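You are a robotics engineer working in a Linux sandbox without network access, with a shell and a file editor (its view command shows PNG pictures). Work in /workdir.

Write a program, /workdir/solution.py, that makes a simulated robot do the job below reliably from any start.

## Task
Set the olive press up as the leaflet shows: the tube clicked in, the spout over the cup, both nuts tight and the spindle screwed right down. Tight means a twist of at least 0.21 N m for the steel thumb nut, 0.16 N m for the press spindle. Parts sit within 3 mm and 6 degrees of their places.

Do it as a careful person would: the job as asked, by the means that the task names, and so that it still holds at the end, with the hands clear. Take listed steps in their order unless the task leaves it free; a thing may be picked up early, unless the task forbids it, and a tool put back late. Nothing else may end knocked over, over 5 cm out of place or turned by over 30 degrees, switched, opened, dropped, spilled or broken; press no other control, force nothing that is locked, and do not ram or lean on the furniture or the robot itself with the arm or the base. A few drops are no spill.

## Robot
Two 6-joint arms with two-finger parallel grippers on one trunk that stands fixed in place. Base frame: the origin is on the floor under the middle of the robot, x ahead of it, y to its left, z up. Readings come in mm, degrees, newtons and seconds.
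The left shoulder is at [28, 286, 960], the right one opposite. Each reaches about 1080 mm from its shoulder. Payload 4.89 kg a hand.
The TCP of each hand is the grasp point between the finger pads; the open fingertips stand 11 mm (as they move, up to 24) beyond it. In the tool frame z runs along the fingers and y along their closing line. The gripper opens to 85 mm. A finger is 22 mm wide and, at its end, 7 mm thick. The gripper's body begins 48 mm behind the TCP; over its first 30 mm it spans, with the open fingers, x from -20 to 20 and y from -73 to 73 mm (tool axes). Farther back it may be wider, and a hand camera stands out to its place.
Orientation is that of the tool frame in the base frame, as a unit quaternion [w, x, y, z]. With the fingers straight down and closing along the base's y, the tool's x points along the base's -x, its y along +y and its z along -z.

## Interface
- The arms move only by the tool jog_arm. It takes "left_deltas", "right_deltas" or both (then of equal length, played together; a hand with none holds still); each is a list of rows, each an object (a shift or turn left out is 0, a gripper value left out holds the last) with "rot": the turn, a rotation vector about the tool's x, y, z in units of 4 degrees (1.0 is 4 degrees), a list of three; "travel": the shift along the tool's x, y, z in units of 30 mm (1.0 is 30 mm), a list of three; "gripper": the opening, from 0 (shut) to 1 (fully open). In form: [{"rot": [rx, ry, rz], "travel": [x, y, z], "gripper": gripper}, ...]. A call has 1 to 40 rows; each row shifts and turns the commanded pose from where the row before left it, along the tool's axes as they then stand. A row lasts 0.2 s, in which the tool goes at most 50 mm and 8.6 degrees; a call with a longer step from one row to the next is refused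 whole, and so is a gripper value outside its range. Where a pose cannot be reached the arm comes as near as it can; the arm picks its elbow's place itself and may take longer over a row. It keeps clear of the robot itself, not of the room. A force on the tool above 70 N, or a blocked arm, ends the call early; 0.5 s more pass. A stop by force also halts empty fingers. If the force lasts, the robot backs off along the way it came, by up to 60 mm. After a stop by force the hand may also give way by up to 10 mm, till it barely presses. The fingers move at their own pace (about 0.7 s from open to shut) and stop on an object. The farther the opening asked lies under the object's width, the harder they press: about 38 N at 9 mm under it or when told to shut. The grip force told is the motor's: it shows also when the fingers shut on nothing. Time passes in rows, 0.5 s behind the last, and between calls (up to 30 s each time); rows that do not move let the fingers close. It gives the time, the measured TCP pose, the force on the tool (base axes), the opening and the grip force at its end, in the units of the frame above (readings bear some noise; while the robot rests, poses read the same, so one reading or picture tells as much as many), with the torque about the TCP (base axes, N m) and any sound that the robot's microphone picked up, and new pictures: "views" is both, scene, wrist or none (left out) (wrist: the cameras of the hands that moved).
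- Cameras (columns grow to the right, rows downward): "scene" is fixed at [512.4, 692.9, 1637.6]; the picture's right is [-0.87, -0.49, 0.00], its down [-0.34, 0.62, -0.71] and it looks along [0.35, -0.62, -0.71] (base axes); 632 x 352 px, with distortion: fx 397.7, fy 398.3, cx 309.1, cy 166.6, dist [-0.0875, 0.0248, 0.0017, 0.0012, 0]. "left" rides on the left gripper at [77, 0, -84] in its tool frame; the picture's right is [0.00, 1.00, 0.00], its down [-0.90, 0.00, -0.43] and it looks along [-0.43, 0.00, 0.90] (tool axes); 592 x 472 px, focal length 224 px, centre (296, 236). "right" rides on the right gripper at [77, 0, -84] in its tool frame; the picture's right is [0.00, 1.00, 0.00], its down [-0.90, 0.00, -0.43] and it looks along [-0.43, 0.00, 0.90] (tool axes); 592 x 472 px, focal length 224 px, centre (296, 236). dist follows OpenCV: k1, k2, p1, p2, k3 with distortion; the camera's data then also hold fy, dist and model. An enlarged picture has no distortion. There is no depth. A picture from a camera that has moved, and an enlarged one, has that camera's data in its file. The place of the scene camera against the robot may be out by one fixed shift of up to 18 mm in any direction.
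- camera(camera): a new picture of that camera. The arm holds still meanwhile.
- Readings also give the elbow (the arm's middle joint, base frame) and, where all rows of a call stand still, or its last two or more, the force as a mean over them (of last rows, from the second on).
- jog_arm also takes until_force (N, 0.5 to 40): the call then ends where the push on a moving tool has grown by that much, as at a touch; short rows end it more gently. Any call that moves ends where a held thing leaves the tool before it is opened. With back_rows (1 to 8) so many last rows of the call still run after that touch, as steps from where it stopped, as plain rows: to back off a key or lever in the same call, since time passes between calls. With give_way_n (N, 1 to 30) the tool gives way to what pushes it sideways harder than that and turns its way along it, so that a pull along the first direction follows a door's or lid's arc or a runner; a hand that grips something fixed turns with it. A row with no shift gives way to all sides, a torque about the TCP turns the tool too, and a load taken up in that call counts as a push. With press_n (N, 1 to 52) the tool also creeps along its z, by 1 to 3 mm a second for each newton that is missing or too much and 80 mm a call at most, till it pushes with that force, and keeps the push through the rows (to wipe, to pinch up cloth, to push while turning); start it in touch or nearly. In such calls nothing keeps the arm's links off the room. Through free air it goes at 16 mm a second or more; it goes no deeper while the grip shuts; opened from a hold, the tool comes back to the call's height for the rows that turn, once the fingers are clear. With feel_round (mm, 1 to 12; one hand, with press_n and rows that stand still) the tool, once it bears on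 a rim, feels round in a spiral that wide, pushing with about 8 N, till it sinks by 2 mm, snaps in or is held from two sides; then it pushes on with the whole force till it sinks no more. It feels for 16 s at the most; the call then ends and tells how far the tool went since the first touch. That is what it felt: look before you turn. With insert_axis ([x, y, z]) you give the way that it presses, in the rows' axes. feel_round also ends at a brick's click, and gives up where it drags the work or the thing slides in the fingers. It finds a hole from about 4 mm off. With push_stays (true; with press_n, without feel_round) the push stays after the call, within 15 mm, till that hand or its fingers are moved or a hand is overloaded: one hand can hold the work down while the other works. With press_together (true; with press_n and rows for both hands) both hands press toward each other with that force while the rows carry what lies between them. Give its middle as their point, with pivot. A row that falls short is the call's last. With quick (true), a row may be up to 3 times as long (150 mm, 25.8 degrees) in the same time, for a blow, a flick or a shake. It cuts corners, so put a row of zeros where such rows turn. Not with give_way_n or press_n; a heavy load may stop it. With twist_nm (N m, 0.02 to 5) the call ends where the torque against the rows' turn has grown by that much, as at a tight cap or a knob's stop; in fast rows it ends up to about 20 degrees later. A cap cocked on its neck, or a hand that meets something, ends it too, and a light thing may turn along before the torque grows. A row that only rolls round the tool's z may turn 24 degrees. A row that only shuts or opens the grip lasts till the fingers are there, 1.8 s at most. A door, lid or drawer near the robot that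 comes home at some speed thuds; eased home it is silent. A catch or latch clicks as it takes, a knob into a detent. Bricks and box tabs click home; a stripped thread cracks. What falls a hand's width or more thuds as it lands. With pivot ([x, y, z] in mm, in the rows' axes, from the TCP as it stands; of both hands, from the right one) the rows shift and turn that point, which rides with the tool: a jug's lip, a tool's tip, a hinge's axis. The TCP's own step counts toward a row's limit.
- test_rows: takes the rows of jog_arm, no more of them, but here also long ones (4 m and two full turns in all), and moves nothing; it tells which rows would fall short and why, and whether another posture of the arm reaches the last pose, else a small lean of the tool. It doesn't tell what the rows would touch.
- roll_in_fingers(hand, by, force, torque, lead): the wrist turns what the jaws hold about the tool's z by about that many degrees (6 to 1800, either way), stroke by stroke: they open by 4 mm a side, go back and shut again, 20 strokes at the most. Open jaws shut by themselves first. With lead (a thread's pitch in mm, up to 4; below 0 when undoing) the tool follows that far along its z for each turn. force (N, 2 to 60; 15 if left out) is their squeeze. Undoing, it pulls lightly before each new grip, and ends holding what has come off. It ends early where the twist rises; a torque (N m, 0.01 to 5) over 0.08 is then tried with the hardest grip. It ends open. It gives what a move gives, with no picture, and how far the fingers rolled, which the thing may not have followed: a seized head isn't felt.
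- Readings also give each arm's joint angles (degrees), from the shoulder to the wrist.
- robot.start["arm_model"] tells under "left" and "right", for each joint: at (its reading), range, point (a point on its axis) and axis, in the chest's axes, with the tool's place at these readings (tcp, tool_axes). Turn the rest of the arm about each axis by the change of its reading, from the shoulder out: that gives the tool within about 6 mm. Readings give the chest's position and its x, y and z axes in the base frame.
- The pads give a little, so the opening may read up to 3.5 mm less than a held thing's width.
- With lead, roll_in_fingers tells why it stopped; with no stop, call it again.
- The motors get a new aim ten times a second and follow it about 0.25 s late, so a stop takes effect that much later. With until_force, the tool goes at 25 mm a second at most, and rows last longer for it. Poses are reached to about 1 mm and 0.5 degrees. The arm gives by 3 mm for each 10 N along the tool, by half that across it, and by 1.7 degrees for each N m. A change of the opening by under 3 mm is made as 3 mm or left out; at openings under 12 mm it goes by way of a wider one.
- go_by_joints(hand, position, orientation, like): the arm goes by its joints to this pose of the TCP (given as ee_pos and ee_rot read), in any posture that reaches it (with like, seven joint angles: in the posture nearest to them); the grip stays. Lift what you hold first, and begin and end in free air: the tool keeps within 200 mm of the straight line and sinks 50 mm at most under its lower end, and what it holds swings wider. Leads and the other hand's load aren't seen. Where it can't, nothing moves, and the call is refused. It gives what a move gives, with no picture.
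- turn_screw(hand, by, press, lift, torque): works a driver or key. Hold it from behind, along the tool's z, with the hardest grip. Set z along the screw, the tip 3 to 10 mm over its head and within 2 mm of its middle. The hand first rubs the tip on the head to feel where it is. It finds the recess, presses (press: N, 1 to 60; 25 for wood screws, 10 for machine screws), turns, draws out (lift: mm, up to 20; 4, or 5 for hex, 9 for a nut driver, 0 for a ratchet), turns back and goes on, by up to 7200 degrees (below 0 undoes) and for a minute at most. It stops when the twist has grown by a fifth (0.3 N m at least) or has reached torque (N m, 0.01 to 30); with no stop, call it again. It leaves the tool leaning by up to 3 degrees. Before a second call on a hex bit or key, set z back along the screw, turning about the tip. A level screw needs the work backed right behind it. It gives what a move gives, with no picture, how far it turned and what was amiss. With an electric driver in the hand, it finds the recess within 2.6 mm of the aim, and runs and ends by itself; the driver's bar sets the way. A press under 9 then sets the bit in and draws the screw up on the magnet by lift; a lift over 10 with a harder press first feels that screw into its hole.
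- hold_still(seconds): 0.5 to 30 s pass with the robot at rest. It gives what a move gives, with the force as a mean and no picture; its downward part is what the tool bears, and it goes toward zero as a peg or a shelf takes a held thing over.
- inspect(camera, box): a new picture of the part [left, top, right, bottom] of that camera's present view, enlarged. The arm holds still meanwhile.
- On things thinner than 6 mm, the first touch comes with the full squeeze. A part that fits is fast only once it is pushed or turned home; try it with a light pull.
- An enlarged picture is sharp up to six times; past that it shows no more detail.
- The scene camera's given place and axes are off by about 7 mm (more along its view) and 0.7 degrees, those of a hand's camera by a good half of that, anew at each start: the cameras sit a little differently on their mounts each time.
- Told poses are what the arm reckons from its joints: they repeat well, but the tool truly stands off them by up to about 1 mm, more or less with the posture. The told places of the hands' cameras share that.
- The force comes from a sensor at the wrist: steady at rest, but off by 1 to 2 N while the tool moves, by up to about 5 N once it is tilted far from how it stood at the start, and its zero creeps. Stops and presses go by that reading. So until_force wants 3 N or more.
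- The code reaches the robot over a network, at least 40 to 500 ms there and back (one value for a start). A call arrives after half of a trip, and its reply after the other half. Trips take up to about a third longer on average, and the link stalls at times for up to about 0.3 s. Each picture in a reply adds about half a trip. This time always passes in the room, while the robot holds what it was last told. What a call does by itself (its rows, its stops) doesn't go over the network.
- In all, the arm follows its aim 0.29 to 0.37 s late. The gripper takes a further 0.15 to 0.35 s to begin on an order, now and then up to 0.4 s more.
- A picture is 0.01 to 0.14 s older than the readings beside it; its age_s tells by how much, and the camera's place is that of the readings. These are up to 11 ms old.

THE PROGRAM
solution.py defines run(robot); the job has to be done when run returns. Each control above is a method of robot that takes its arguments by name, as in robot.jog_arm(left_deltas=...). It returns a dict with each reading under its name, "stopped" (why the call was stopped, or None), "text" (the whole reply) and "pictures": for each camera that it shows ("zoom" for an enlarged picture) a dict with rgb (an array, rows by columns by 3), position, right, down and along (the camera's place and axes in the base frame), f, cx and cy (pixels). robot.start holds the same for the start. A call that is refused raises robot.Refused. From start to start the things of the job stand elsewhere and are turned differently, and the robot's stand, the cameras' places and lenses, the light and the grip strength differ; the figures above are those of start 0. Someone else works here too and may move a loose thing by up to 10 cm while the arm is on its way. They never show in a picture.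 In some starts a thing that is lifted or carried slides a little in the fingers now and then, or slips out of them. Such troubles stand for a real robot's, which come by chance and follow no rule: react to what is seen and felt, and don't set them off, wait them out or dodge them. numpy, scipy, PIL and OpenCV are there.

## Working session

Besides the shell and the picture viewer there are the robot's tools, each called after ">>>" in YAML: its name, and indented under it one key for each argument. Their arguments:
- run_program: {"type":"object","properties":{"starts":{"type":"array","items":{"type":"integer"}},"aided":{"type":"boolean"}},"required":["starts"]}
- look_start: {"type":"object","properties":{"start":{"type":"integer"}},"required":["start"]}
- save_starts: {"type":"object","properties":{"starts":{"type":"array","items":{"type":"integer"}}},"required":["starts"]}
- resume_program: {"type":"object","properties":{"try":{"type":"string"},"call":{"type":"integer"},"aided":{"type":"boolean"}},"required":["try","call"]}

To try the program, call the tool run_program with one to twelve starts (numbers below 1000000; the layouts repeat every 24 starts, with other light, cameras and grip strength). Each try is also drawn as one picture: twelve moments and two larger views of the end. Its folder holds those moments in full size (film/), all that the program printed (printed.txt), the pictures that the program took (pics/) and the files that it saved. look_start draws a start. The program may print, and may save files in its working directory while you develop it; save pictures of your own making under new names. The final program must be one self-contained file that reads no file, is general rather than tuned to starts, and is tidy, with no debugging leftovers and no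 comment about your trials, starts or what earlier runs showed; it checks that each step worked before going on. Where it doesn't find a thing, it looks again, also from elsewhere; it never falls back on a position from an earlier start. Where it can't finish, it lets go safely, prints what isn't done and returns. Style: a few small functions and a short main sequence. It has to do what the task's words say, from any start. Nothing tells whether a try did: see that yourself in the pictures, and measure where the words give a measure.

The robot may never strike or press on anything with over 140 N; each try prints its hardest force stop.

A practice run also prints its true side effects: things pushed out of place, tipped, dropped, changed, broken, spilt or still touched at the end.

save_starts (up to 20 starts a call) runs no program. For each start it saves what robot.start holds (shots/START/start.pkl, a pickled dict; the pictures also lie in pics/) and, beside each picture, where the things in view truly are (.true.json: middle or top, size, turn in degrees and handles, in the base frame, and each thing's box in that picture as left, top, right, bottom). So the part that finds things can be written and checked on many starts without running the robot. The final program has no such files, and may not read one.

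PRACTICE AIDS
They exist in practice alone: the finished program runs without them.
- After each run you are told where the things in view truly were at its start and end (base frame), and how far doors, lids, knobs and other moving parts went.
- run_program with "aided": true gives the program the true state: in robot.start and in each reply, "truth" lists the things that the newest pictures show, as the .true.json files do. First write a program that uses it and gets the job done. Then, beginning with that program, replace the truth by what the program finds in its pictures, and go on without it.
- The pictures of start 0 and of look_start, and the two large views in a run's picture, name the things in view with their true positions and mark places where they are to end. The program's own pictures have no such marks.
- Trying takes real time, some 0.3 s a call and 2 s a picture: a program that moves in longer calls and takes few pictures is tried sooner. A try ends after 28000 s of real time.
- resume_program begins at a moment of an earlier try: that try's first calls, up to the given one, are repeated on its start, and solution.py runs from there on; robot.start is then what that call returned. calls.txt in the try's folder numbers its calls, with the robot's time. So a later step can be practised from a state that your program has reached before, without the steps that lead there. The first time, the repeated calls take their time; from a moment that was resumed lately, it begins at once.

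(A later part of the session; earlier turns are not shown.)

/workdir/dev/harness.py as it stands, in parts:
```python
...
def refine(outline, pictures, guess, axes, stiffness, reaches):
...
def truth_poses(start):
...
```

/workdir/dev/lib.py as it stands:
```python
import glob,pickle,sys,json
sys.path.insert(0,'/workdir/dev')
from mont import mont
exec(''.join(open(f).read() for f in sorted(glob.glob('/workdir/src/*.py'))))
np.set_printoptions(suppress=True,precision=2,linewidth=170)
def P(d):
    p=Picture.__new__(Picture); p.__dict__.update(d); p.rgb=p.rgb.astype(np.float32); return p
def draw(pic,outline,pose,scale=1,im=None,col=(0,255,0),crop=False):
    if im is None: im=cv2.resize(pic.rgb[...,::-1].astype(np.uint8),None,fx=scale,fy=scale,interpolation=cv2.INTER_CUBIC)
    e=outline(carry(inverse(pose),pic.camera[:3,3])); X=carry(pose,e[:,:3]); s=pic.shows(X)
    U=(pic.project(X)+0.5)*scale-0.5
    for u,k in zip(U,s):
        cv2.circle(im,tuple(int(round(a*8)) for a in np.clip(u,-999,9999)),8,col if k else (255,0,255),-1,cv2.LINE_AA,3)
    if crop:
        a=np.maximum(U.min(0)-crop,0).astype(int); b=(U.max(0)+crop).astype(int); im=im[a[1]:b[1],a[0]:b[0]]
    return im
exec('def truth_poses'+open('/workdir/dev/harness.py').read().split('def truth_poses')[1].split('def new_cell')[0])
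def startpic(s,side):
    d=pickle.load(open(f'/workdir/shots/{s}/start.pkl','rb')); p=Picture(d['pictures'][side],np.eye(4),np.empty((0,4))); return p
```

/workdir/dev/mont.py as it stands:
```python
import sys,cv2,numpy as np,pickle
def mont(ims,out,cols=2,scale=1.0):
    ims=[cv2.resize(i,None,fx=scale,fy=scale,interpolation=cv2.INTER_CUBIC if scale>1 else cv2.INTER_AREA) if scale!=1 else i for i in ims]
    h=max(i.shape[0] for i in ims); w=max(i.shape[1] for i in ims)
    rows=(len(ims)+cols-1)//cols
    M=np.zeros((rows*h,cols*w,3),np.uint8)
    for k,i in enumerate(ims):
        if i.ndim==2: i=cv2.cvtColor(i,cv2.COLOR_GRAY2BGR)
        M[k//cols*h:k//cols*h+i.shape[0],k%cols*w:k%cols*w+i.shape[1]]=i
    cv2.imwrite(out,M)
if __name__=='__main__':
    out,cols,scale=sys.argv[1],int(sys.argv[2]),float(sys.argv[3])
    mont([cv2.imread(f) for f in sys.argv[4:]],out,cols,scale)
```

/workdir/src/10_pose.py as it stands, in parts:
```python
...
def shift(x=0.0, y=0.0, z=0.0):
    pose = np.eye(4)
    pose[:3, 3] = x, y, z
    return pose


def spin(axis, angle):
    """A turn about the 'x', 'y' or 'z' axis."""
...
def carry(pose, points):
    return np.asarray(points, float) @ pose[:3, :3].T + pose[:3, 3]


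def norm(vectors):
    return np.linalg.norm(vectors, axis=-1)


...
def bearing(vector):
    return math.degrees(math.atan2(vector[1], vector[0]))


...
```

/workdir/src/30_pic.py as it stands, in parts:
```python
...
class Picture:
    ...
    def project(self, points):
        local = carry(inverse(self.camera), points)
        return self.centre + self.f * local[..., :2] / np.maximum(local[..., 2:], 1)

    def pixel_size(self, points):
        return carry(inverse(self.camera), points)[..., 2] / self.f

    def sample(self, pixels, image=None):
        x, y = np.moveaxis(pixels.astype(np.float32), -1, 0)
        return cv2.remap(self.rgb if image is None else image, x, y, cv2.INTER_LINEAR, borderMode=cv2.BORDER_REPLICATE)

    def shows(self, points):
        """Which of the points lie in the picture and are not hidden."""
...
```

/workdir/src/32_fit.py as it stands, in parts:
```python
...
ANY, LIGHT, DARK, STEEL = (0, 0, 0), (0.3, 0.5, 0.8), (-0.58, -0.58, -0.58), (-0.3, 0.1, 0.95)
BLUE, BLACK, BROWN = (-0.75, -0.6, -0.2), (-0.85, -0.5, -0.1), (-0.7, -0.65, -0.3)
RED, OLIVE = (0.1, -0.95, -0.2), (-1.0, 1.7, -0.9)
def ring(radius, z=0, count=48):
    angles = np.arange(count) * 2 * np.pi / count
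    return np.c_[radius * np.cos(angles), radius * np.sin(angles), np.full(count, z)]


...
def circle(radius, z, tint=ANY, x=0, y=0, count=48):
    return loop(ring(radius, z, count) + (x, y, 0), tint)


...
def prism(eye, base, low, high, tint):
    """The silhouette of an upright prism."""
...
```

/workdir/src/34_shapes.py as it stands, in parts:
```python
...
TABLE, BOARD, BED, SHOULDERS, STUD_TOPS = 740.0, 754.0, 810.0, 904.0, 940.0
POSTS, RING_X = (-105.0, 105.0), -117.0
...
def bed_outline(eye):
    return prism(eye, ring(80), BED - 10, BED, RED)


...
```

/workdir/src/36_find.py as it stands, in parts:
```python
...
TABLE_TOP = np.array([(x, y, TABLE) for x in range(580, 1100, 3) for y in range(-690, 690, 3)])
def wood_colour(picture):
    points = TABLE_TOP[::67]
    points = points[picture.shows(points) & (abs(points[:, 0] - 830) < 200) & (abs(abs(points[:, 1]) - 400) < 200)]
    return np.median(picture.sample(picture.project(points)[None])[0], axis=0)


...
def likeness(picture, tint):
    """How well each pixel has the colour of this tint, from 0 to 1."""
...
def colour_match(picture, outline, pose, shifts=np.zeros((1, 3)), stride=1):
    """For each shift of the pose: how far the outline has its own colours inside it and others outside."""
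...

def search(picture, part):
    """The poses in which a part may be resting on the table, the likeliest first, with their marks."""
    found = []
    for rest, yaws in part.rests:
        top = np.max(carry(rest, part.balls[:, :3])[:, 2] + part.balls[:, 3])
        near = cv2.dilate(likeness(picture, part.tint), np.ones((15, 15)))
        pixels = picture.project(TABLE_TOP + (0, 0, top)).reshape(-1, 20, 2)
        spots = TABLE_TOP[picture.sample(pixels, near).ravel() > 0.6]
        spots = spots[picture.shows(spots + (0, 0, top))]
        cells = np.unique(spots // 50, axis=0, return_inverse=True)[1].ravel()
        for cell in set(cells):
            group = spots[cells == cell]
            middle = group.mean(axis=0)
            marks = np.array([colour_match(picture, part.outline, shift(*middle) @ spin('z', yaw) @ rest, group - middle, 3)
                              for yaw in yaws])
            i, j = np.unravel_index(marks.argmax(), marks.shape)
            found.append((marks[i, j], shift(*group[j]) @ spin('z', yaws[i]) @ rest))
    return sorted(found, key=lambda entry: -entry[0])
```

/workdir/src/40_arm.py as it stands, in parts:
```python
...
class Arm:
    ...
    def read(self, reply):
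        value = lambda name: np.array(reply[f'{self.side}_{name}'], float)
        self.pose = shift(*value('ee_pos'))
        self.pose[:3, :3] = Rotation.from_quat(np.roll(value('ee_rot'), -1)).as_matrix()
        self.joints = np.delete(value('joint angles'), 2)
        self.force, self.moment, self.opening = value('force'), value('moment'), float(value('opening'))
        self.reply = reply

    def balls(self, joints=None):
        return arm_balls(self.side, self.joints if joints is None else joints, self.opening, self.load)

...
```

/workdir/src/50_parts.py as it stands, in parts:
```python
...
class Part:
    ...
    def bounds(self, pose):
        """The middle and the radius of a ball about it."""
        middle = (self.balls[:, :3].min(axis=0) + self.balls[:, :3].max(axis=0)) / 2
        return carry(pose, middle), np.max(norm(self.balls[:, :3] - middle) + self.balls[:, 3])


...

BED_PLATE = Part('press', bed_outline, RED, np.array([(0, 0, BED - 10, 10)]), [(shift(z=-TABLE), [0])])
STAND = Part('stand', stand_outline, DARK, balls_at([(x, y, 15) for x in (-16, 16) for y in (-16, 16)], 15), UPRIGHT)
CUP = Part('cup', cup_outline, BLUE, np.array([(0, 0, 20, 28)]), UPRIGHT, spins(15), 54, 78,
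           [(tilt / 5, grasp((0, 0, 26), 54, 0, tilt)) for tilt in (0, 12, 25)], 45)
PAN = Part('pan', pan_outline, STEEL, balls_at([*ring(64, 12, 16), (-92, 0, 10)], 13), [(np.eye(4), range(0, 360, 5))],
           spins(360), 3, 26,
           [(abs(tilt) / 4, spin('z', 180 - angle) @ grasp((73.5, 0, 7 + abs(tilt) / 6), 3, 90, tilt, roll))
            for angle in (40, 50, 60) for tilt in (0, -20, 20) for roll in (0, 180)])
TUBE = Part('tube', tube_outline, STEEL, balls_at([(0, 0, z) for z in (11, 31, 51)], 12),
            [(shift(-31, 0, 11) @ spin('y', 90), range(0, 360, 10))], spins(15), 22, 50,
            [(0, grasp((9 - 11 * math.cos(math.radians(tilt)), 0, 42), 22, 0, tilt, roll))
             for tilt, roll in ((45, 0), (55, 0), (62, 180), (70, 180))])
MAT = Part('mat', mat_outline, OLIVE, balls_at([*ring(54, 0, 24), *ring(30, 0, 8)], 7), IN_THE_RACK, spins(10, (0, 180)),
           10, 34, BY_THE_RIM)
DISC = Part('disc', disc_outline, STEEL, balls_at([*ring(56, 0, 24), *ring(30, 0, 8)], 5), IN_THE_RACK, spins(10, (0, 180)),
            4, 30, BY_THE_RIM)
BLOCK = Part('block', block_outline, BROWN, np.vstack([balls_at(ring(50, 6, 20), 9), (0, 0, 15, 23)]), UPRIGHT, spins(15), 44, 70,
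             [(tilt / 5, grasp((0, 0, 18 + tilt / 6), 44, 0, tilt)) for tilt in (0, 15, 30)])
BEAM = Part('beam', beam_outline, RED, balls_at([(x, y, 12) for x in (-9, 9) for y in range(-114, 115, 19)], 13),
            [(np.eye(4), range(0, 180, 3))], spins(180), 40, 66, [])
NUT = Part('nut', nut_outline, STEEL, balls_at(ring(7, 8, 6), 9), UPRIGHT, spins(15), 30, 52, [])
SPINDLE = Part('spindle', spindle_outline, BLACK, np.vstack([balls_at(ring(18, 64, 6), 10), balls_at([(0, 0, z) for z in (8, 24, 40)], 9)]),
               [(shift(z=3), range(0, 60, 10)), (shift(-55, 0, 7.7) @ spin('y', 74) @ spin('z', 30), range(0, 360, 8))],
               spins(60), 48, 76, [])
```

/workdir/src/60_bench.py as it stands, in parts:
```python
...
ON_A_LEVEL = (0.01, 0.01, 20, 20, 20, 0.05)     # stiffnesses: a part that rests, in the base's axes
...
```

>>> run_program:
  starts: [26,28,32,34,37,40,43,47]
  aided: true

```text
start 26: the program ran to its end; ended at 12 s after 17 calls; force stops 0; side effects: none; picture: runs/012_start26/film.png
truly, at the start (base frame, mm): blue tasting cup middle [851.0, 450.0, 763.0], turned -118.0 degrees; spouted oil pan middle [719.0, 306.0, 752.0], turned -80.0 degrees; woven press mat middle [916.0, -132.0, 806.0], turned 5.0 degrees; woven press mat middle [921.0, -184.0, 806.0], turned 5.0 degrees; steel press disc middle [936.0, -339.0, 806.0], turned 5.0 degrees; woven press mat middle [926.0, -236.0, 806.0], turned 5.0 degrees; woven press mat middle [931.0, -288.0, 806.0], turned 5.0 degrees; wooden pressure block middle [659.0, -138.0, 758.0], turned -17.0 degrees; red cross beam middle [990.0, 434.0, 752.0], turned 90.0 degrees; centre tube middle [735.0, 498.0, 751.0], turned -74.0 degrees; steel thumb nut middle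 [646.0, -257.0, 748.0], turned 146.0 degrees; steel thumb nut middle [779.0, -250.0, 748.0], turned 120.0 degrees; press spindle middle [721.0, -377.0, 776.0], turned 80.0 degrees; spindle block middle [685.0, -370.0, 755.0], turned -108.0 degrees
truly, at the end (base frame, mm): blue tasting cup middle [851.0, 450.0, 763.0], turned -118.0 degrees; spouted oil pan middle [719.0, 306.0, 752.0], turned -80.0 degrees; woven press mat middle [916.0, -132.0, 806.0], turned 5.0 degrees; woven press mat middle [921.0, -184.0, 806.0], turned 5.0 degrees; steel press disc middle [936.0, -339.0, 806.0], turned 5.0 degrees; woven press mat middle [926.0, -236.0, 806.0], turned 5.0 degrees; woven press mat middle [931.0, -288.0, 806.0], turned 5.0 degrees; wooden pressure block middle [659.0, -138.0, 758.0], turned -17.0 degrees; red cross beam middle [990.0, 434.0, 752.0], turned 90.0 degrees; centre tube middle [735.0, 498.0, 751.0], turned -74.0 degrees; steel thumb nut middle [646.0, -257.0, 748.0], turned 146.0 degrees; steel thumb nut middle [779.0, -250.0, 748.0], turned 120.0 degrees; press spindle middle [721.0, -377.0, 776.0], turned 80.0 degrees; mat rack middle [926.0, -236.0, 761.0], turned -85.0 degrees; leaflet middle [1181.0, -79.0, 873.0], turned -90.0 degrees

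start 28: the program ran to its end; ended at 13 s after 17 calls; force stops 0; side effects: none; picture: runs/012_start28/film.png
truly, at the start (base frame, mm): blue tasting cup middle [805.0, 431.0, 763.0], turned -49.0 degrees; spouted oil pan middle [730.0, 237.0, 752.0], turned 29.0 degrees; woven press mat middle [916.0, -229.0, 806.0], turned -7.0 degrees; woven press mat middle [910.0, -281.0, 806.0], turned -7.0 degrees; steel press disc middle [890.0, -435.0, 806.0], turned -7.0 degrees; woven press mat middle [903.0, -332.0, 806.0], turned -7.0 degrees; woven press mat middle [896.0, -384.0, 806.0], turned -7.0 degrees; wooden pressure block middle [743.0, -237.0, 758.0], turned -89.0 degrees; red cross beam middle [1051.0, 363.0, 752.0], turned -95.0 degrees; centre tube middle [704.0, 456.0, 751.0], turned -61.0 degrees; steel thumb nut middle [657.0, -368.0, 748.0], turned 69.0 degrees; steel thumb nut middle [640.0, -287.0, 748.0], turned 94.0 degrees; press spindle middle [789.0, -511.0, 757.0], turned -87.0 degrees; spindle block middle [750.0, -412.0, 755.0], turned -90.0 degrees
truly, at the end (base frame, mm): blue tasting cup middle [805.0, 431.0, 763.0], turned -49.0 degrees; spouted oil pan middle [730.0, 237.0, 752.0], turned 29.0 degrees; woven press mat middle [916.0, -229.0, 806.0], turned -7.0 degrees; woven press mat middle [910.0, -281.0, 806.0], turned -7.0 degrees; steel press disc middle [890.0, -435.0, 806.0], turned -7.0 degrees; woven press mat middle [903.0, -332.0, 806.0], turned -7.0 degrees; woven press mat middle [896.0, -384.0, 806.0], turned -7.0 degrees; wooden pressure block middle [743.0, -237.0, 758.0], turned -89.0 degrees; red cross beam middle [1051.0, 363.0, 752.0], turned -95.0 degrees; centre tube middle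 [704.0, 456.0, 751.0], turned -61.0 degrees; steel thumb nut middle [657.0, -368.0, 748.0], turned 69.0 degrees; steel thumb nut middle [640.0, -287.0, 748.0], turned 94.0 degrees; press spindle middle [789.0, -511.0, 757.0], turned -87.0 degrees; leaflet middle [1123.0, -68.0, 873.0], turned -87.0 degrees; mat rack middle [903.0, -332.0, 761.0], turned -97.0 degrees; spindle block middle [750.0, -412.0, 755.0], turned -90.0 degrees

start 32: the program ran to its end; ended at 11 s after 17 calls; force stops 0; side effects: none; picture: runs/012_start32/film.png
truly, at the start (base frame, mm): blue tasting cup middle [926.0, 401.0, 763.0], turned -28.0 degrees; spouted oil pan middle [788.0, 182.0, 752.0], turned 33.0 degrees; woven press mat middle [910.0, -283.0, 806.0], turned 2.0 degrees; woven press mat middle [912.0, -335.0, 806.0], turned 2.0 degrees; steel press disc middle [919.0, -491.0, 806.0], turned 2.0 degrees; woven press mat middle [915.0, -387.0, 806.0], turned 2.0 degrees; woven press mat middle [917.0, -439.0, 806.0], turned 2.0 degrees; wooden pressure block middle [752.0, -267.0, 758.0], turned -171.0 degrees; red cross beam middle [1021.0, 125.0, 752.0], turned -65.0 degrees; centre tube middle [787.0, 438.0, 751.0], turned 67.0 degrees; steel thumb nut middle [691.0, -385.0, 748.0], turned 115.0 degrees; steel thumb nut middle [806.0, -387.0, 748.0], turned 74.0 degrees; press spindle middle [716.0, -482.0, 757.0], turned 33.0 degrees
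truly, at the end (base frame, mm): blue tasting cup middle [926.0, 401.0, 763.0], turned -28.0 degrees; spouted oil pan middle [788.0, 182.0, 752.0], turned 33.0 degrees; woven press mat middle [910.0, -283.0, 806.0], turned 2.0 degrees; woven press mat middle [912.0, -335.0, 806.0], turned 2.0 degrees; steel press disc middle [919.0, -491.0, 806.0], turned 2.0 degrees; woven press mat middle [915.0, -387.0, 806.0], turned 2.0 degrees; woven press mat middle [917.0, -439.0, 806.0], turned 2.0 degrees; wooden pressure block middle [752.0, -267.0, 758.0], turned -171.0 degrees; red cross beam middle [1021.0, 125.0, 752.0], turned -65.0 degrees; centre tube middle [787.0, 438.0, 751.0], turned 67.0 degrees; steel thumb nut middle [691.0, -385.0, 748.0], turned 115.0 degrees; steel thumb nut middle [806.0, -387.0, 748.0], turned 74.0 degrees; press spindle middle [716.0, -482.0, 757.0], turned 33.0 degrees; mat rack middle [915.0, -387.0, 761.0], turned -88.0 degrees; leaflet middle [1214.0, -30.0, 873.0], turned -89.0 degrees

start 34: the program ran to its end; ended at 16 s after 17 calls; force stops 0; side effects: none; picture: runs/012_start34/film.png
truly, at the start (base frame, mm): blue tasting cup middle [839.0, 324.0, 763.0], turned 126.0 degrees; spouted oil pan middle [735.0, 153.0, 752.0], turned -80.0 degrees; woven press mat middle [939.0, -331.0, 806.0], turned -11.0 degrees; woven press mat middle [930.0, -383.0, 806.0], turned -11.0 degrees; steel press disc middle [901.0, -536.0, 806.0], turned -11.0 degrees; woven press mat middle [920.0, -434.0, 806.0], turned -11.0 degrees; woven press mat middle [910.0, -485.0, 806.0], turned -11.0 degrees; wooden pressure block middle [656.0, -328.0, 758.0], turned 35.0 degrees; red cross beam middle [972.0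, 232.0, 752.0], turned 99.0 degrees; centre tube middle [762.0, 424.0, 751.0], turned 75.0 degrees; steel thumb nut middle [665.0, -491.0, 748.0], turned -102.0 degrees; steel thumb nut middle [784.0, -367.0, 748.0], turned 3.0 degrees; press spindle middle [779.0, -498.0, 781.0], turned -90.0 degrees
truly, at the end (base frame, mm): blue tasting cup middle [839.0, 324.0, 763.0], turned 126.0 degrees; spouted oil pan middle [735.0, 153.0, 752.0], turned -80.0 degrees; woven press mat middle [939.0, -331.0, 806.0], turned -11.0 degrees; woven press mat middle [930.0, -383.0, 806.0], turned -11.0 degrees; steel press disc middle [901.0, -536.0, 806.0], turned -11.0 degrees; woven press mat middle [920.0, -434.0, 806.0], turned -11.0 degrees; woven press mat middle [910.0, -485.0, 806.0], turned -11.0 degrees; wooden pressure block middle [656.0, -328.0, 758.0], turned 35.0 degrees; red cross beam middle [972.0, 232.0, 752.0], turned 99.0 degrees; centre tube middle [762.0, 424.0, 751.0], turned 75.0 degrees; steel thumb nut middle [665.0, -491.0, 748.0], turned -102.0 degrees; steel thumb nut middle [784.0, -367.0, 748.0], turned 3.0 degrees; press spindle middle [779.0, -498.0, 781.0], turned -90.0 degrees; leaflet middle [1163.0, -181.0, 873.0], turned -101.0 degrees; mat rack middle [920.0, -434.0, 761.0], turned -101.0 degrees

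start 37: the program ran to its end; ended at 13 s after 17 calls; force stops 0; side effects: none; picture: runs/012_start37/film.png
truly, at the start (base frame, mm): blue tasting cup middle [765.0, 334.0, 763.0], turned 104.0 degrees; spouted oil pan middle [742.0, 188.0, 752.0], turned -87.0 degrees; woven press mat middle [907.0, -261.0, 806.0], turned -2.0 degrees; woven press mat middle [905.0, -313.0, 806.0], turned -2.0 degrees; steel press disc middle [901.0, -469.0, 806.0], turned -2.0 degrees; woven press mat middle [904.0, -365.0, 806.0], turned -2.0 degrees; woven press mat middle [902.0, -417.0, 806.0], turned -2.0 degrees; wooden pressure block middle [726.0, -252.0, 758.0], turned -122.0 degrees; red cross beam middle [942.0, 264.0, 752.0], turned -56.0 degrees; centre tube middle [635.0, 322.0, 751.0], turned 176.0 degrees; steel thumb nut middle [778.0, -581.0, 748.0], turned -50.0 degrees; steel thumb nut middle [718.0, -381.0, 748.0], turned -159.0 degrees; press spindle middle [876.0, -604.0, 757.0], turned -180.0 degrees; spindle block middle [750.0, -462.0, 755.0], turned -90.0 degrees; mat rack middle [904.0, -365.0, 761.0], turned -92.0 degrees
truly, at the end (base frame, mm): blue tasting cup middle [765.0, 334.0, 763.0], turned 104.0 degrees; spouted oil pan middle [742.0, 188.0, 752.0], turned -87.0 degrees; woven press mat middle [907.0, -261.0, 806.0], turned -2.0 degrees; woven press mat middle [905.0, -313.0, 806.0], turned -2.0 degrees; steel press disc middle [901.0, -469.0, 806.0], turned -2.0 degrees; woven press mat middle [904.0, -365.0, 806.0], turned -2.0 degrees; woven press mat middle [902.0, -417.0, 806.0], turned -2.0 degrees; wooden pressure block middle [726.0, -252.0, 758.0], turned -122.0 degrees; red cross beam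 middle [942.0, 264.0, 752.0], turned -56.0 degrees; centre tube middle [635.0, 322.0, 751.0], turned 176.0 degrees; steel thumb nut middle [778.0, -581.0, 748.0], turned -50.0 degrees; steel thumb nut middle [718.0, -381.0, 748.0], turned -159.0 degrees; press spindle middle [876.0, -604.0, 757.0], turned -180.0 degrees; leaflet middle [1169.0, -25.0, 873.0], turned -84.0 degrees; mat rack middle [904.0, -365.0, 761.0], turned -92.0 degrees

start 40: the program ran to its end; ended at 12 s after 17 calls; force stops 0; side effects: none; picture: runs/012_start40/film.png
truly, at the start (base frame, mm): blue tasting cup middle [787.0, 406.0, 763.0], turned -100.0 degrees; spouted oil pan middle [742.0, 234.0, 752.0], turned -95.0 degrees; woven press mat middle [930.0, -229.0, 806.0], turned 6.0 degrees; woven press mat middle [936.0, -280.0, 806.0], turned 6.0 degrees; steel press disc middle [952.0, -435.0, 806.0], turned 6.0 degrees; woven press mat middle [941.0, -332.0, 806.0], turned 6.0 degrees; woven press mat middle [947.0, -384.0, 806.0], turned 6.0 degrees; wooden pressure block middle [721.0, -208.0, 758.0], turned 87.0 degrees; red cross beam middle [1003.0, 337.0, 752.0], turned 134.0 degrees; centre tube middle [670.0, 431.0, 751.0], turned 85.0 degrees; steel thumb nut middle [657.0, -413.0, 748.0], turned 59.0 degrees; steel thumb nut middle [799.0, -335.0, 748.0], turned -86.0 degrees; press spindle middle [811.0, -495.0, 757.0], turned 151.0 degrees
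truly, at the end (base frame, mm): blue tasting cup middle [787.0, 406.0, 763.0], turned -100.0 degrees; spouted oil pan middle [742.0, 234.0, 752.0], turned -95.0 degrees; woven press mat middle [930.0, -229.0, 806.0], turned 6.0 degrees; woven press mat middle [936.0, -280.0, 806.0], turned 6.0 degrees; steel press disc middle [952.0, -435.0, 806.0], turned 6.0 degrees; woven press mat middle [941.0, -332.0, 806.0], turned 6.0 degrees; woven press mat middle [947.0, -384.0, 806.0], turned 6.0 degrees; wooden pressure block middle [721.0, -208.0, 758.0], turned 87.0 degrees; red cross beam middle [1003.0, 337.0, 752.0], turned 134.0 degrees; centre tube middle [670.0, 431.0, 751.0], turned 85.0 degrees; steel thumb nut middle [657.0, -413.0, 748.0], turned 59.0 degrees; steel thumb nut middle [799.0, -335.0, 748.0], turned -86.0 degrees; press spindle middle [811.0, -495.0, 757.0], turned 151.0 degrees; mat rack middle [941.0, -332.0, 761.0], turned -84.0 degrees; leaflet middle [1186.0, -10.0, 873.0], turned -90.0 degrees; spindle block middle [750.0, -412.0, 755.0], turned -90.0 degrees

start 43: the program ran to its end; ended at 18 s after 17 calls; force stops 0; side effects: none; picture: runs/012_start43/film.png
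truly, at the start (base frame, mm): blue tasting cup middle [836.0, 330.0, 763.0], turned -165.0 degrees; spouted oil pan middle [757.0, 191.0, 752.0], turned -81.0 degrees; woven press mat middle [967.0, -309.0, 806.0], turned -12.0 degrees; woven press mat middle [957.0, -360.0, 806.0], turned -12.0 degrees; steel press disc middle [926.0, -513.0, 806.0], turned -12.0 degrees; woven press mat middle [946.0, -411.0, 806.0], turned -12.0 degrees; woven press mat middle [936.0, -462.0, 806.0], turned -12.0 degrees; wooden pressure block middle [702.0, -340.0, 758.0], turned 84.0 degrees; red cross beam middle [918.0, 221.0, 752.0], turned -94.0 degrees; centre tube middle [715.0, 419.0, 751.0], turned 105.0 degrees; steel thumb nut middle [675.0, -492.0, 748.0], turned 9.0 degrees; steel thumb nut middle [806.0, -408.0, 748.0], turned -91.0 degrees; press spindle middle [765.0, -566.0, 776.0], turned -86.0 degrees
truly, at the end (base frame, mm): blue tasting cup middle [836.0, 330.0, 763.0], turned -165.0 degrees; spouted oil pan middle [757.0, 191.0, 752.0], turned -81.0 degrees; woven press mat middle [967.0, -309.0, 806.0], turned -12.0 degrees; woven press mat middle [957.0, -360.0, 806.0], turned -12.0 degrees; steel press disc middle [926.0, -513.0, 806.0], turned -12.0 degrees; woven press mat middle [946.0, -411.0, 806.0], turned -12.0 degrees; woven press mat middle [936.0, -462.0, 806.0], turned -12.0 degrees; wooden pressure block middle [702.0, -340.0, 758.0], turned 84.0 degrees; red cross beam middle [918.0, 221.0, 752.0], turned -94.0 degrees; centre tube middle [715.0, 419.0, 751.0], turned 105.0 degrees; steel thumb nut middle [675.0, -492.0, 748.0], turned 9.0 degrees; steel thumb nut middle [806.0, -408.0, 748.0], turned -91.0 degrees; press spindle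 middle [765.0, -566.0, 776.0], turned -86.0 degrees; leaflet middle [1110.0, -42.0, 873.0], turned -82.0 degrees; mat rack middle [946.0, -411.0, 761.0], turned -102.0 degrees

start 47: the program ran to its end; ended at 17 s after 17 calls; force stops 0; side effects: none; picture: runs/012_start47/film.png
truly, at the start (base frame, mm): blue tasting cup middle [822.0, 555.0, 763.0], turned 120.0 degrees; spouted oil pan middle [826.0, 301.0, 752.0], turned -84.0 degrees; woven press mat middle [865.0, -184.0, 806.0], turned 9.0 degrees; woven press mat middle [873.0, -235.0, 806.0], turned 9.0 degrees; steel press disc middle [898.0, -389.0, 806.0], turned 9.0 degrees; woven press mat middle [881.0, -287.0, 806.0], turned 9.0 degrees; woven press mat middle [890.0, -338.0, 806.0], turned 9.0 degrees; wooden pressure block middle [711.0, -170.0, 758.0], turned 175.0 degrees; red cross beam middle [1008.0, 261.0, 752.0], turned -99.0 degrees; centre tube middle [635.0, 359.0, 751.0], turned 180.0 degrees; steel thumb nut middle [677.0, -283.0, 748.0], turned 111.0 degrees; steel thumb nut middle [762.0, -286.0, 748.0], turned 173.0 degrees; press spindle middle [681.0, -370.0, 757.0], turned -59.0 degrees
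truly, at the end (base frame, mm): blue tasting cup middle [822.0, 555.0, 763.0], turned 120.0 degrees; spouted oil pan middle [826.0, 301.0, 752.0], turned -84.0 degrees; woven press mat middle [865.0, -184.0, 806.0], turned 9.0 degrees; woven press mat middle [873.0, -235.0, 806.0], turned 9.0 degrees; steel press disc middle [898.0, -389.0, 806.0], turned 9.0 degrees; woven press mat middle [881.0, -287.0, 806.0], turned 9.0 degrees; woven press mat middle [890.0, -338.0, 806.0], turned 9.0 degrees; wooden pressure block middle [711.0, -170.0, 758.0], turned 175.0 degrees; red cross beam middle [1008.0, 261.0, 752.0], turned -99.0 degrees; centre tube middle [635.0, 359.0, 751.0], turned 180.0 degrees; steel thumb nut middle [677.0, -283.0, 748.0], turned 111.0 degrees; steel thumb nut middle [762.0, -286.0, 748.0], turned 173.0 degrees; press spindle middle [681.0, -370.0, 757.0], turned -59.0 degrees; mat rack middle [881.0, -287.0, 761.0], turned -81.0 degrees; spindle block middle [750.0, -362.0, 755.0], turned -90.0 degrees; leaflet middle [1198.0, 87.0, 873.0], turned -91.0 degrees
```

```bash
cd /workdir && python3 - <<'E'
s=open('src/36_find.py').read()
a=s.index('def search')
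s=s[:a]+'''def search(picture, part, area):
    """The poses in which a part may be resting in an area of the table, the likeliest first."""
    image = likeness(picture, part.tint)
    size = int(4 * part.bounds(np.eye(4))[1] / picture.pixel_size(area.mean(axis=0)))
    patches = cv2.dilate(image, np.ones((11, 11))) - cv2.blur(image, (size, size))
    found = []
    for rest, yaws in part.rests:
        tops = area + (0, 0, np.max(carry(rest, part.balls[:, :3])[:, 2] + part.balls[:, 3]))
        strength = [picture.sample(piece[None], patches)[0] for piece in np.array_split(picture.project(tops), 8)]
        strong = np.concatenate(strength) > 0.45
        spots = area[strong][picture.shows(tops[strong])]
        cells = np.unique(spots // 60, axis=0, return_inverse=True)[1].ravel()
        for cell in set(cells):
            group = spots[cells == cell]
            middle = group.mean(axis=0)
            marks = np.array([colour_match(picture, part.outline, shift(*middle) @ spin('z', yaw) @ rest, group - middle, 3)
                              for yaw in yaws])
            i, j = np.unravel_index(marks.argmax(), marks.shape)
            found.append((marks[i, j], shift(*group[j]) @ spin('z', yaws[i]) @ rest))
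    return [pose for mark, pose in sorted(found, key=lambda entry: -entry[0]) if mark > 0.25]


'''
open('src/36_find.py','w').write(s)
E
cat > dev/f2.py <<'E'
exec(open('/workdir/dev/lib.py').read())
import time
ims=[]
for f in sorted(glob.glob('runs/012_start*/over.pkl'))[int(sys.argv[1]):int(sys.argv[2])]:
    d=pickle.load(open(f,'rb')); tp=truth_poses(d['truth'])
    for k in('left','right'):
        p=P(d[k+'_over']); p.wood=wood_colour(p); im=None; out=[]
        full=P(d[k+'_full']); full.wood=p.wood
        area=TABLE_TOP[(TABLE_TOP[:,0]<1075)]
        c=search(full,BED_PLATE,area); press=c[0]; out.append(f'press {press[:2,3]} {colour_match(full,bed_outline,press)[0]:.2f}')
        area=area[(clearance_each:=np.array([abs(area[:,0]-press[0,3]+40)>120,abs(area[:,1]-press[1,3])>135]).any(0))&(abs(area[:,1]-press[1,3])<670)&((area[:,1]>press[1,3])==(k=='left'))]
        for part in (CUP,PAN,TUBE,BEAM,MAT,DISC,BLOCK,NUT,SPINDLE,STAND):
            t=time.time(); keep=[]; n={'mat':4,'nut':2}.get(part.name,1)
            for T in search(p,part,area):
                mid=part.bounds(T)[0]
                if len(keep)<n+2 and all(norm(mid-part.bounds(K)[0])>25 for *_,K in keep):
                    T,sh=refine(part.outline,[p],T,shift(*mid),ON_A_LEVEL,(4,2,1.5))
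                    keep.append((colour_match(p,part.outline,T)[0],sh,T))
            keep.sort(key=lambda e:-e[0]*e[1])
            real=lambda T:any(norm(part.bounds(T)[0]-part.bounds(K)[0])<(14 if part is not SPINDLE else 45) for K in tp.get({'stand':'spindle block'}.get(part.name,part.name),[]))
            out.append(f"{part.name} "+','.join(f"{'*' if real(T) else ''}{m*100:.0f}/{s*100:.0f}" for m,s,T in keep[:n+1] if m*s>.15 or real(T))+(f" ({time.time()-t:.0f}s)" if time.time()-t>1.5 else ''))
            for m,s,T in keep[:n]:
                if m*s>.3: im=draw(p,part.outline,T,1,im)
        print(f[14:16],k[0],'; '.join(o for o in out if not o.endswith(' '))); ims.append(im)
mont(ims[::2]+ims[1::2],'/tmp/o.jpg',len(ims)//2,0.8)
E
python3 dev/f2.py 0 8
```

```text
26 l press [919. -39.] 0.16; cup *100/44; pan *76/85 (2s); tube *86/39,52/31; beam *100/70,41/43 (4s); disc 40/40,37/44; spindle  (2s); stand 100/37
26 r press [817. -54.] 0.21; tube 60/43; mat *95/62,*95/60,*69/54,*66/33; disc *34/85,42/38; nut *100/74,*81/74; spindle *100/96 (3s); stand 93/47Traceback (most recent call last):
  File "/workdir/dev/f2.py", line 10, in <module>
    c=search(full,BED_PLATE,area); press=c[0]; out.append(f'press {press[:2,3]} {colour_match(full,bed_outline,press)[0]:.2f}')
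                                         ~^^^
IndexError: list index out of range
```

```bash
cd /workdir && cat > /tmp/v.py <<'E'
exec(open('/workdir/dev/lib.py').read())
ims=[]
cols={STEEL:(255,255,255),BLUE:(255,0,0),BLACK:(255,255,0),RED:(0,0,255),BROWN:(0,110,200),OLIVE:(0,255,0)}
for s,k in ((26,'right_full'),(26,'right_over'),(28,'left_full'),(43,'right_over')):
    d=pickle.load(open(f'runs/012_start{s}/over.pkl','rb'))
    p=P(d[k]); p.wood=wood_colour(p); print(p.wood)
    ims+=[p.rgb[...,::-1].astype(np.uint8),np.clip(sum(likeness(p,c)[...,None]*np.array(v) for c,v in cols.items()),0,255).astype(np.uint8)]
mont(ims[::2]+ims[1::2],'/tmp/o.jpg',4,0.75)
E
python3 /tmp/v.py
```

```text
[177.63 155.39 119.36]
[179.61 157.73 120.83]
[181.51 134.86  87.51]
[135.46  95.48  51.11]
```

View /tmp/o.jpg

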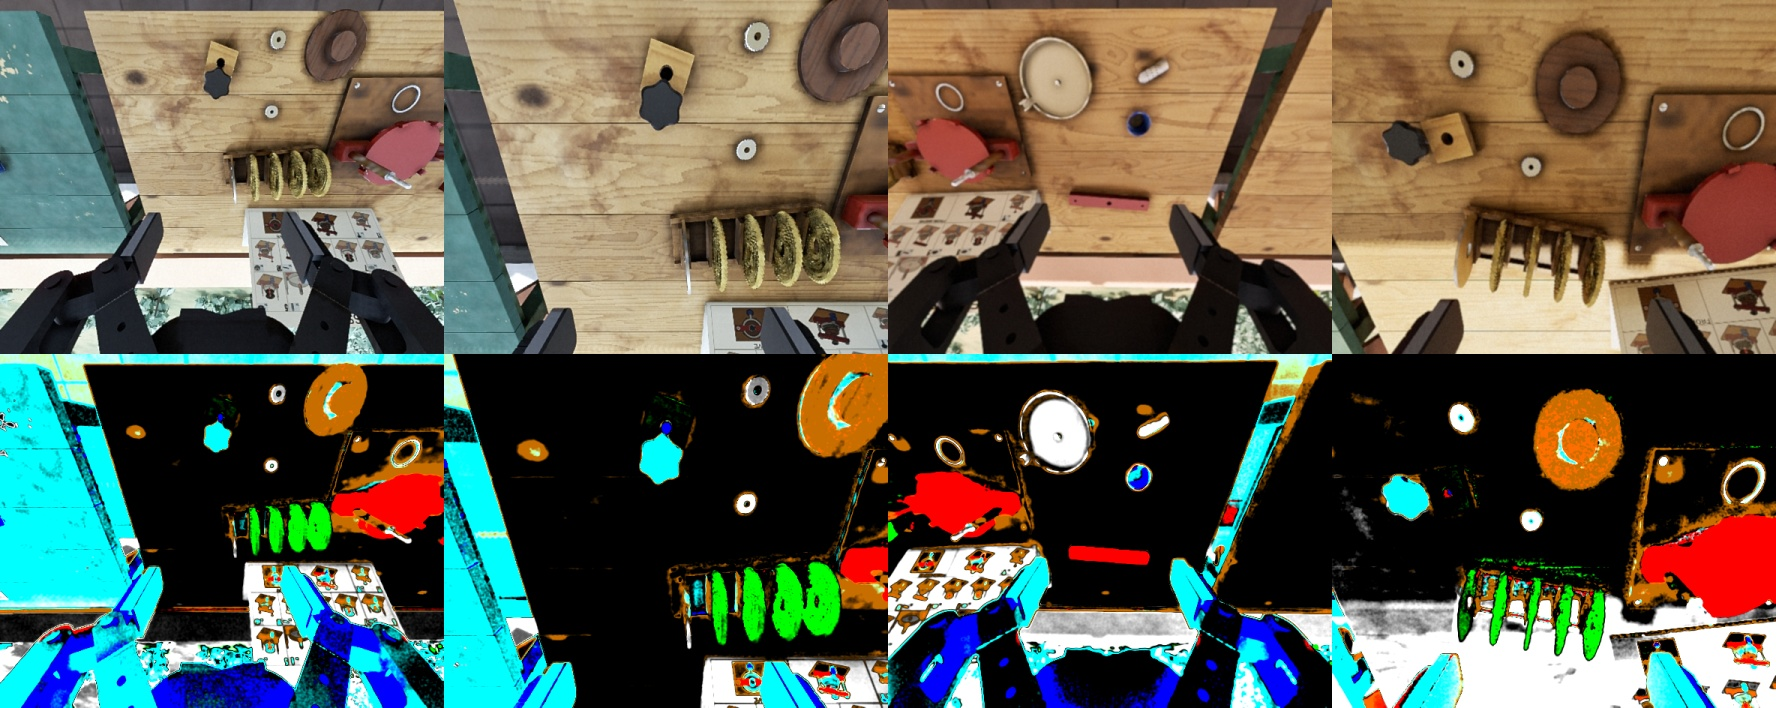

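```bash
cd /workdir && python3 - <<'E'
s=open('src/34_shapes.py').read()
s=s.replace("    return prism(eye, ring(80), BED - 10, BED, RED)","    return np.vstack([prism(eye, ring(80), BED - 10, BED, RED), circle(28.3, BOARD + 4, STEEL, RING_X)])")
open('src/34_shapes.py','w').write(s)
s=open('src/50_parts.py').read()
s=s.replace("np.array([(0, 0, BED - 10, 10)]), [(shift(z=-TABLE), [0])])","np.array([(0, 0, BED - 80, 80)]), [(shift(z=-TABLE), range(-20, 21, 4))])")
open('src/50_parts.py','w').write(s)
E
cat > dev/f2.py <<'E'
exec(open('/workdir/dev/lib.py').read())
import time
for s in (0,21,18):
    d=pickle.load(open(f'runs/010_start{s}/cal.pkl','rb')); wood=wood_colour(P(d['right_over'][0]))
    for k in('right0','right3'):
        p=P(d[k]); p.wood=wood; t=time.time(); c=search(p,BED_PLATE,TABLE_TOP); print([(T[:2,3].round().tolist(),round(bearing(T[:,0])),round(float(colour_match(p,bed_outline,T)[0]),2)) for T in c[:2]],round(time.time()-t,1))
ims=[]
for f in sorted(glob.glob('runs/012_start*/over.pkl'))[int(sys.argv[1]):int(sys.argv[2])]:
    d=pickle.load(open(f,'rb')); tp=truth_poses(d['truth']); y0={26:50,28:-50,32:-50,34:-100,37:-50,40:-50,43:-100,47:50}[int(f[14:16])]
    for k in('left','right'):
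        p=P(d[k+'_over']); p.wood=wood_colour(p); im=None; out=[]
        area=TABLE_TOP[(TABLE_TOP[:,0]<1075)]
        area=area[np.array([abs(area[:,0]-830)>120,abs(area[:,1]-y0)>135]).any(0)&(abs(area[:,1]-y0)<670)&((area[:,1]>y0)==(k=='left'))]
        mats=[]
        for part in (CUP,PAN,TUBE,BEAM,MAT,DISC,BLOCK,NUT,SPINDLE,STAND):
            t=time.time(); keep=[]; n={'mat':4,'nut':2}.get(part.name,1)
            gs=search(p,part,area) if part is not DISC else [T for M in mats for z in(-52,52) for T in [M@shift(z=z)] if all(norm(T[:3,3]-K[:3,3])>25 for K in mats)]
            for T in gs:
                mid=part.bounds(T)[0]
                if len(keep)<n+2 and all(norm(mid-part.bounds(K)[0])>25 for *_,K in keep):
                    T,sh=refine(part.outline,[p],T,shift(*mid),ON_A_LEVEL,(4,2,1.5))
                    keep.append((colour_match(p,part.outline,T)[0],sh,T))
            keep.sort(key=lambda e:-e[0]*e[1])
            if part is MAT: mats=[T for m,s,T in keep[:4] if m>.5]
            real=lambda T:any(norm(part.bounds(T)[0]-part.bounds(K)[0])<(14 if part is not SPINDLE else 45) for K in tp.get({'stand':'spindle block'}.get(part.name,part.name),[]))
            out.append(f"{part.name} "+','.join(f"{'*' if real(T) else ''}{m*100:.0f}/{s*100:.0f}" for m,s,T in keep[:n+1] if m*s>.15 or real(T)))
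            for m,s,T in keep[:n]:
                if m*s>.3: im=draw(p,part.outline,T,1,im)
        print(f[14:16],k[0],'; '.join(o for o in out if not o.endswith(' '))); ims.append(im)
mont(ims[::2]+ims[1::2],'/tmp/o.jpg',len(ims)//2,0.8)
E
python3 dev/f2.py 0 8
```

```text
[([868.0, -51.0], 0, 0.66), ([865.0, -75.0], -12, 0.55)] 0.8
[([865.0, -54.0], 0, 0.48), ([859.0, -81.0], -16, 0.34)] 1.0
[([877.0, -51.0], 0, 0.64), ([874.0, -75.0], -12, 0.53)] 0.8
[([877.0, -51.0], 0, 0.45), ([865.0, 126.0], -4, 0.36)] 0.9
[([874.0, 3.0], 0, 0.62), ([871.0, -21.0], -12, 0.52)] 0.8
[([892.0, 210.0], 4, 0.46), ([868.0, 30.0], 12, 0.43)] 1.0
26 l cup *100/44; pan *76/85; tube *86/39; beam *100/70,41/43; stand 100/37
26 r mat *95/62,*95/60,*69/54,*66/33; disc *40/84; nut *100/74,*81/74; spindle *100/96; stand 93/47
28 l cup *95/33; pan *89/85; tube *88/67,59/47; beam *100/80,44/51; nut 50/31,57/26; spindle 56/35; stand 100/58,95/40
28 r tube 52/42,47/33; mat *90/67,*96/55,*95/42,*68/43,59/39; disc *61/66; block *99/25; nut *100/56,*100/56; spindle *86/34,*54/30; stand *100/86,83/38
32 l cup *100/50; pan *75/68; tube *93/61; beam *95/61,45/39; nut 54/33; stand 100/74,52/34
32 r mat *89/78,*94/65,*95/47,*86/51; disc *65/68; block *93/38; nut *100/71,*100/64,57/78; spindle *78/42,*44/35; stand *100/100
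34 l cup *95/58; pan *89/81; tube *87/50; beam *100/85,44/47; nut 53/38,51/33; spindle 63/48; stand 100/63,98/21
34 r tube 57/34; mat *96/86,*91/74,*75/69,*80/60,72/57; disc *66/73; block *64/42; nut *100/81,*93/76,61/76; spindle *100/93,46/40; stand 72/46,*61/41
37 l cup *98/58; pan *79/58; tube *82/98,53/59; beam *100/55,58/34; nut 44/43,54/33,47/36; spindle 61/38; stand 100/67,65/32
37 r tube 55/48; mat *87/60,*79/55,*74/54; disc *62/83; block *92/39; nut *100/86,*100/83,44/44; spindle 49/39,*51/31; stand *100/95,99/47
40 l cup *87/43; pan *65/95; tube *84/45; beam *100/81,50/42; spindle 78/41; stand 100/41,91/34
40 r tube 42/48; mat *96/90,*94/88,*82/71,*77/60,*84/39; disc *64/78; block *87/41; nut *100/100,*92/67; spindle *85/38,49/40; stand *100/88
43 l cup *84/53; pan *82/92; tube *67/70,49/31; beam *98/88,46/52; spindle 65/37; stand 100/70,78/32
43 r tube 76/39,66/44; mat *89/62,*84/62,*83/59,*78/43,61/32; disc *35/64; block *85/38; nut *100/76,*99/67,62/44; spindle *89/38,53/31; stand *100/100,71/50
47 l cup *100/45; pan *80/79; tube *88/87,65/34; beam *99/76,43/50; stand 100/46,56/49
47 r tube 43/64,37/44; mat *89/90,*83/62,*71/59,*75/48,52/42; disc *63/74; block *83/51; nut *99/81,*95/64; spindle *76/38,55/30; stand *100/93,89/30
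```

```bash
cd /workdir && cat > dev/f3.py <<'E'
exec(open('/workdir/dev/lib.py').read())
ims=[]
for name in sys.argv[1].split(','):
  part=globals()[name.upper()]
  for s in sys.argv[2].split(','):
    d=pickle.load(open(f'runs/012_start{s}/over.pkl','rb')); tp=truth_poses(d['truth']); T0=tp[name][0]
    side='left' if T0[1,3]>0 else 'right'
    p=P(d[side+'_over']); p.wood=wood_colour(p); z=P(d[name]); z.wood=p.wood
    area=TABLE_TOP[norm(TABLE_TOP[:,:2]-part.bounds(T0)[0][:2])<50]
    T=search(p,part,area)[0] if name!='disc' else T0
    T,sh=refine(part.outline,[z],T,shift(*part.bounds(T)[0]),ON_A_LEVEL,(6,4,2,1,1))
    print(name,s,part.bounds(T)[0]-part.bounds(T0)[0],round(bearing(T[:,2])),round(bearing(T0[:,2])),round(sh,2),colour_match(z,part.outline,T))
    ims.append(draw(z,part.outline,T,1))
mont(ims,'/tmp/o.jpg',4,0.75)
E
python3 dev/f3.py spindle,block,tube 28,40,47,43
```

```text
spindle 28 [-4.86  2.84  0.76] -175 -87 0.33 [0.92]
spindle 40 [ 1.79 -3.25  0.76] 61 151 0.48 [0.68]
spindle 47 [1.76 2.76 0.76] -151 -59 0.29 [0.72]
spindle 43 [3.29 3.27 3.5 ] -68 0 0.47 [0.87]
block 28 [-6.67  1.32  0.  ] 6 0 0.48 [0.93]
block 40 [ 5.85 -2.38  0.  ] 96 0 0.46 [0.93]
block 47 [-0.03  6.44 -0.  ] -22 0 0.49 [0.87]
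block 43 [ 6.09 -0.78  0.  ] -156 0 0.44 [0.95]
tube 28 [ 0.48  6.51 -0.  ] 122 -61 0.48 [0.85]
tube 40 [-0.77 -5.3  -0.  ] -99 85 0.34 [0.72]
tube 47 [ 3.15 -3.42 -0.  ] 0 180 0.38 [0.9]
tube 43 [-6.11  6.83 -0.  ] -76 105 0.4 [0.54]
```

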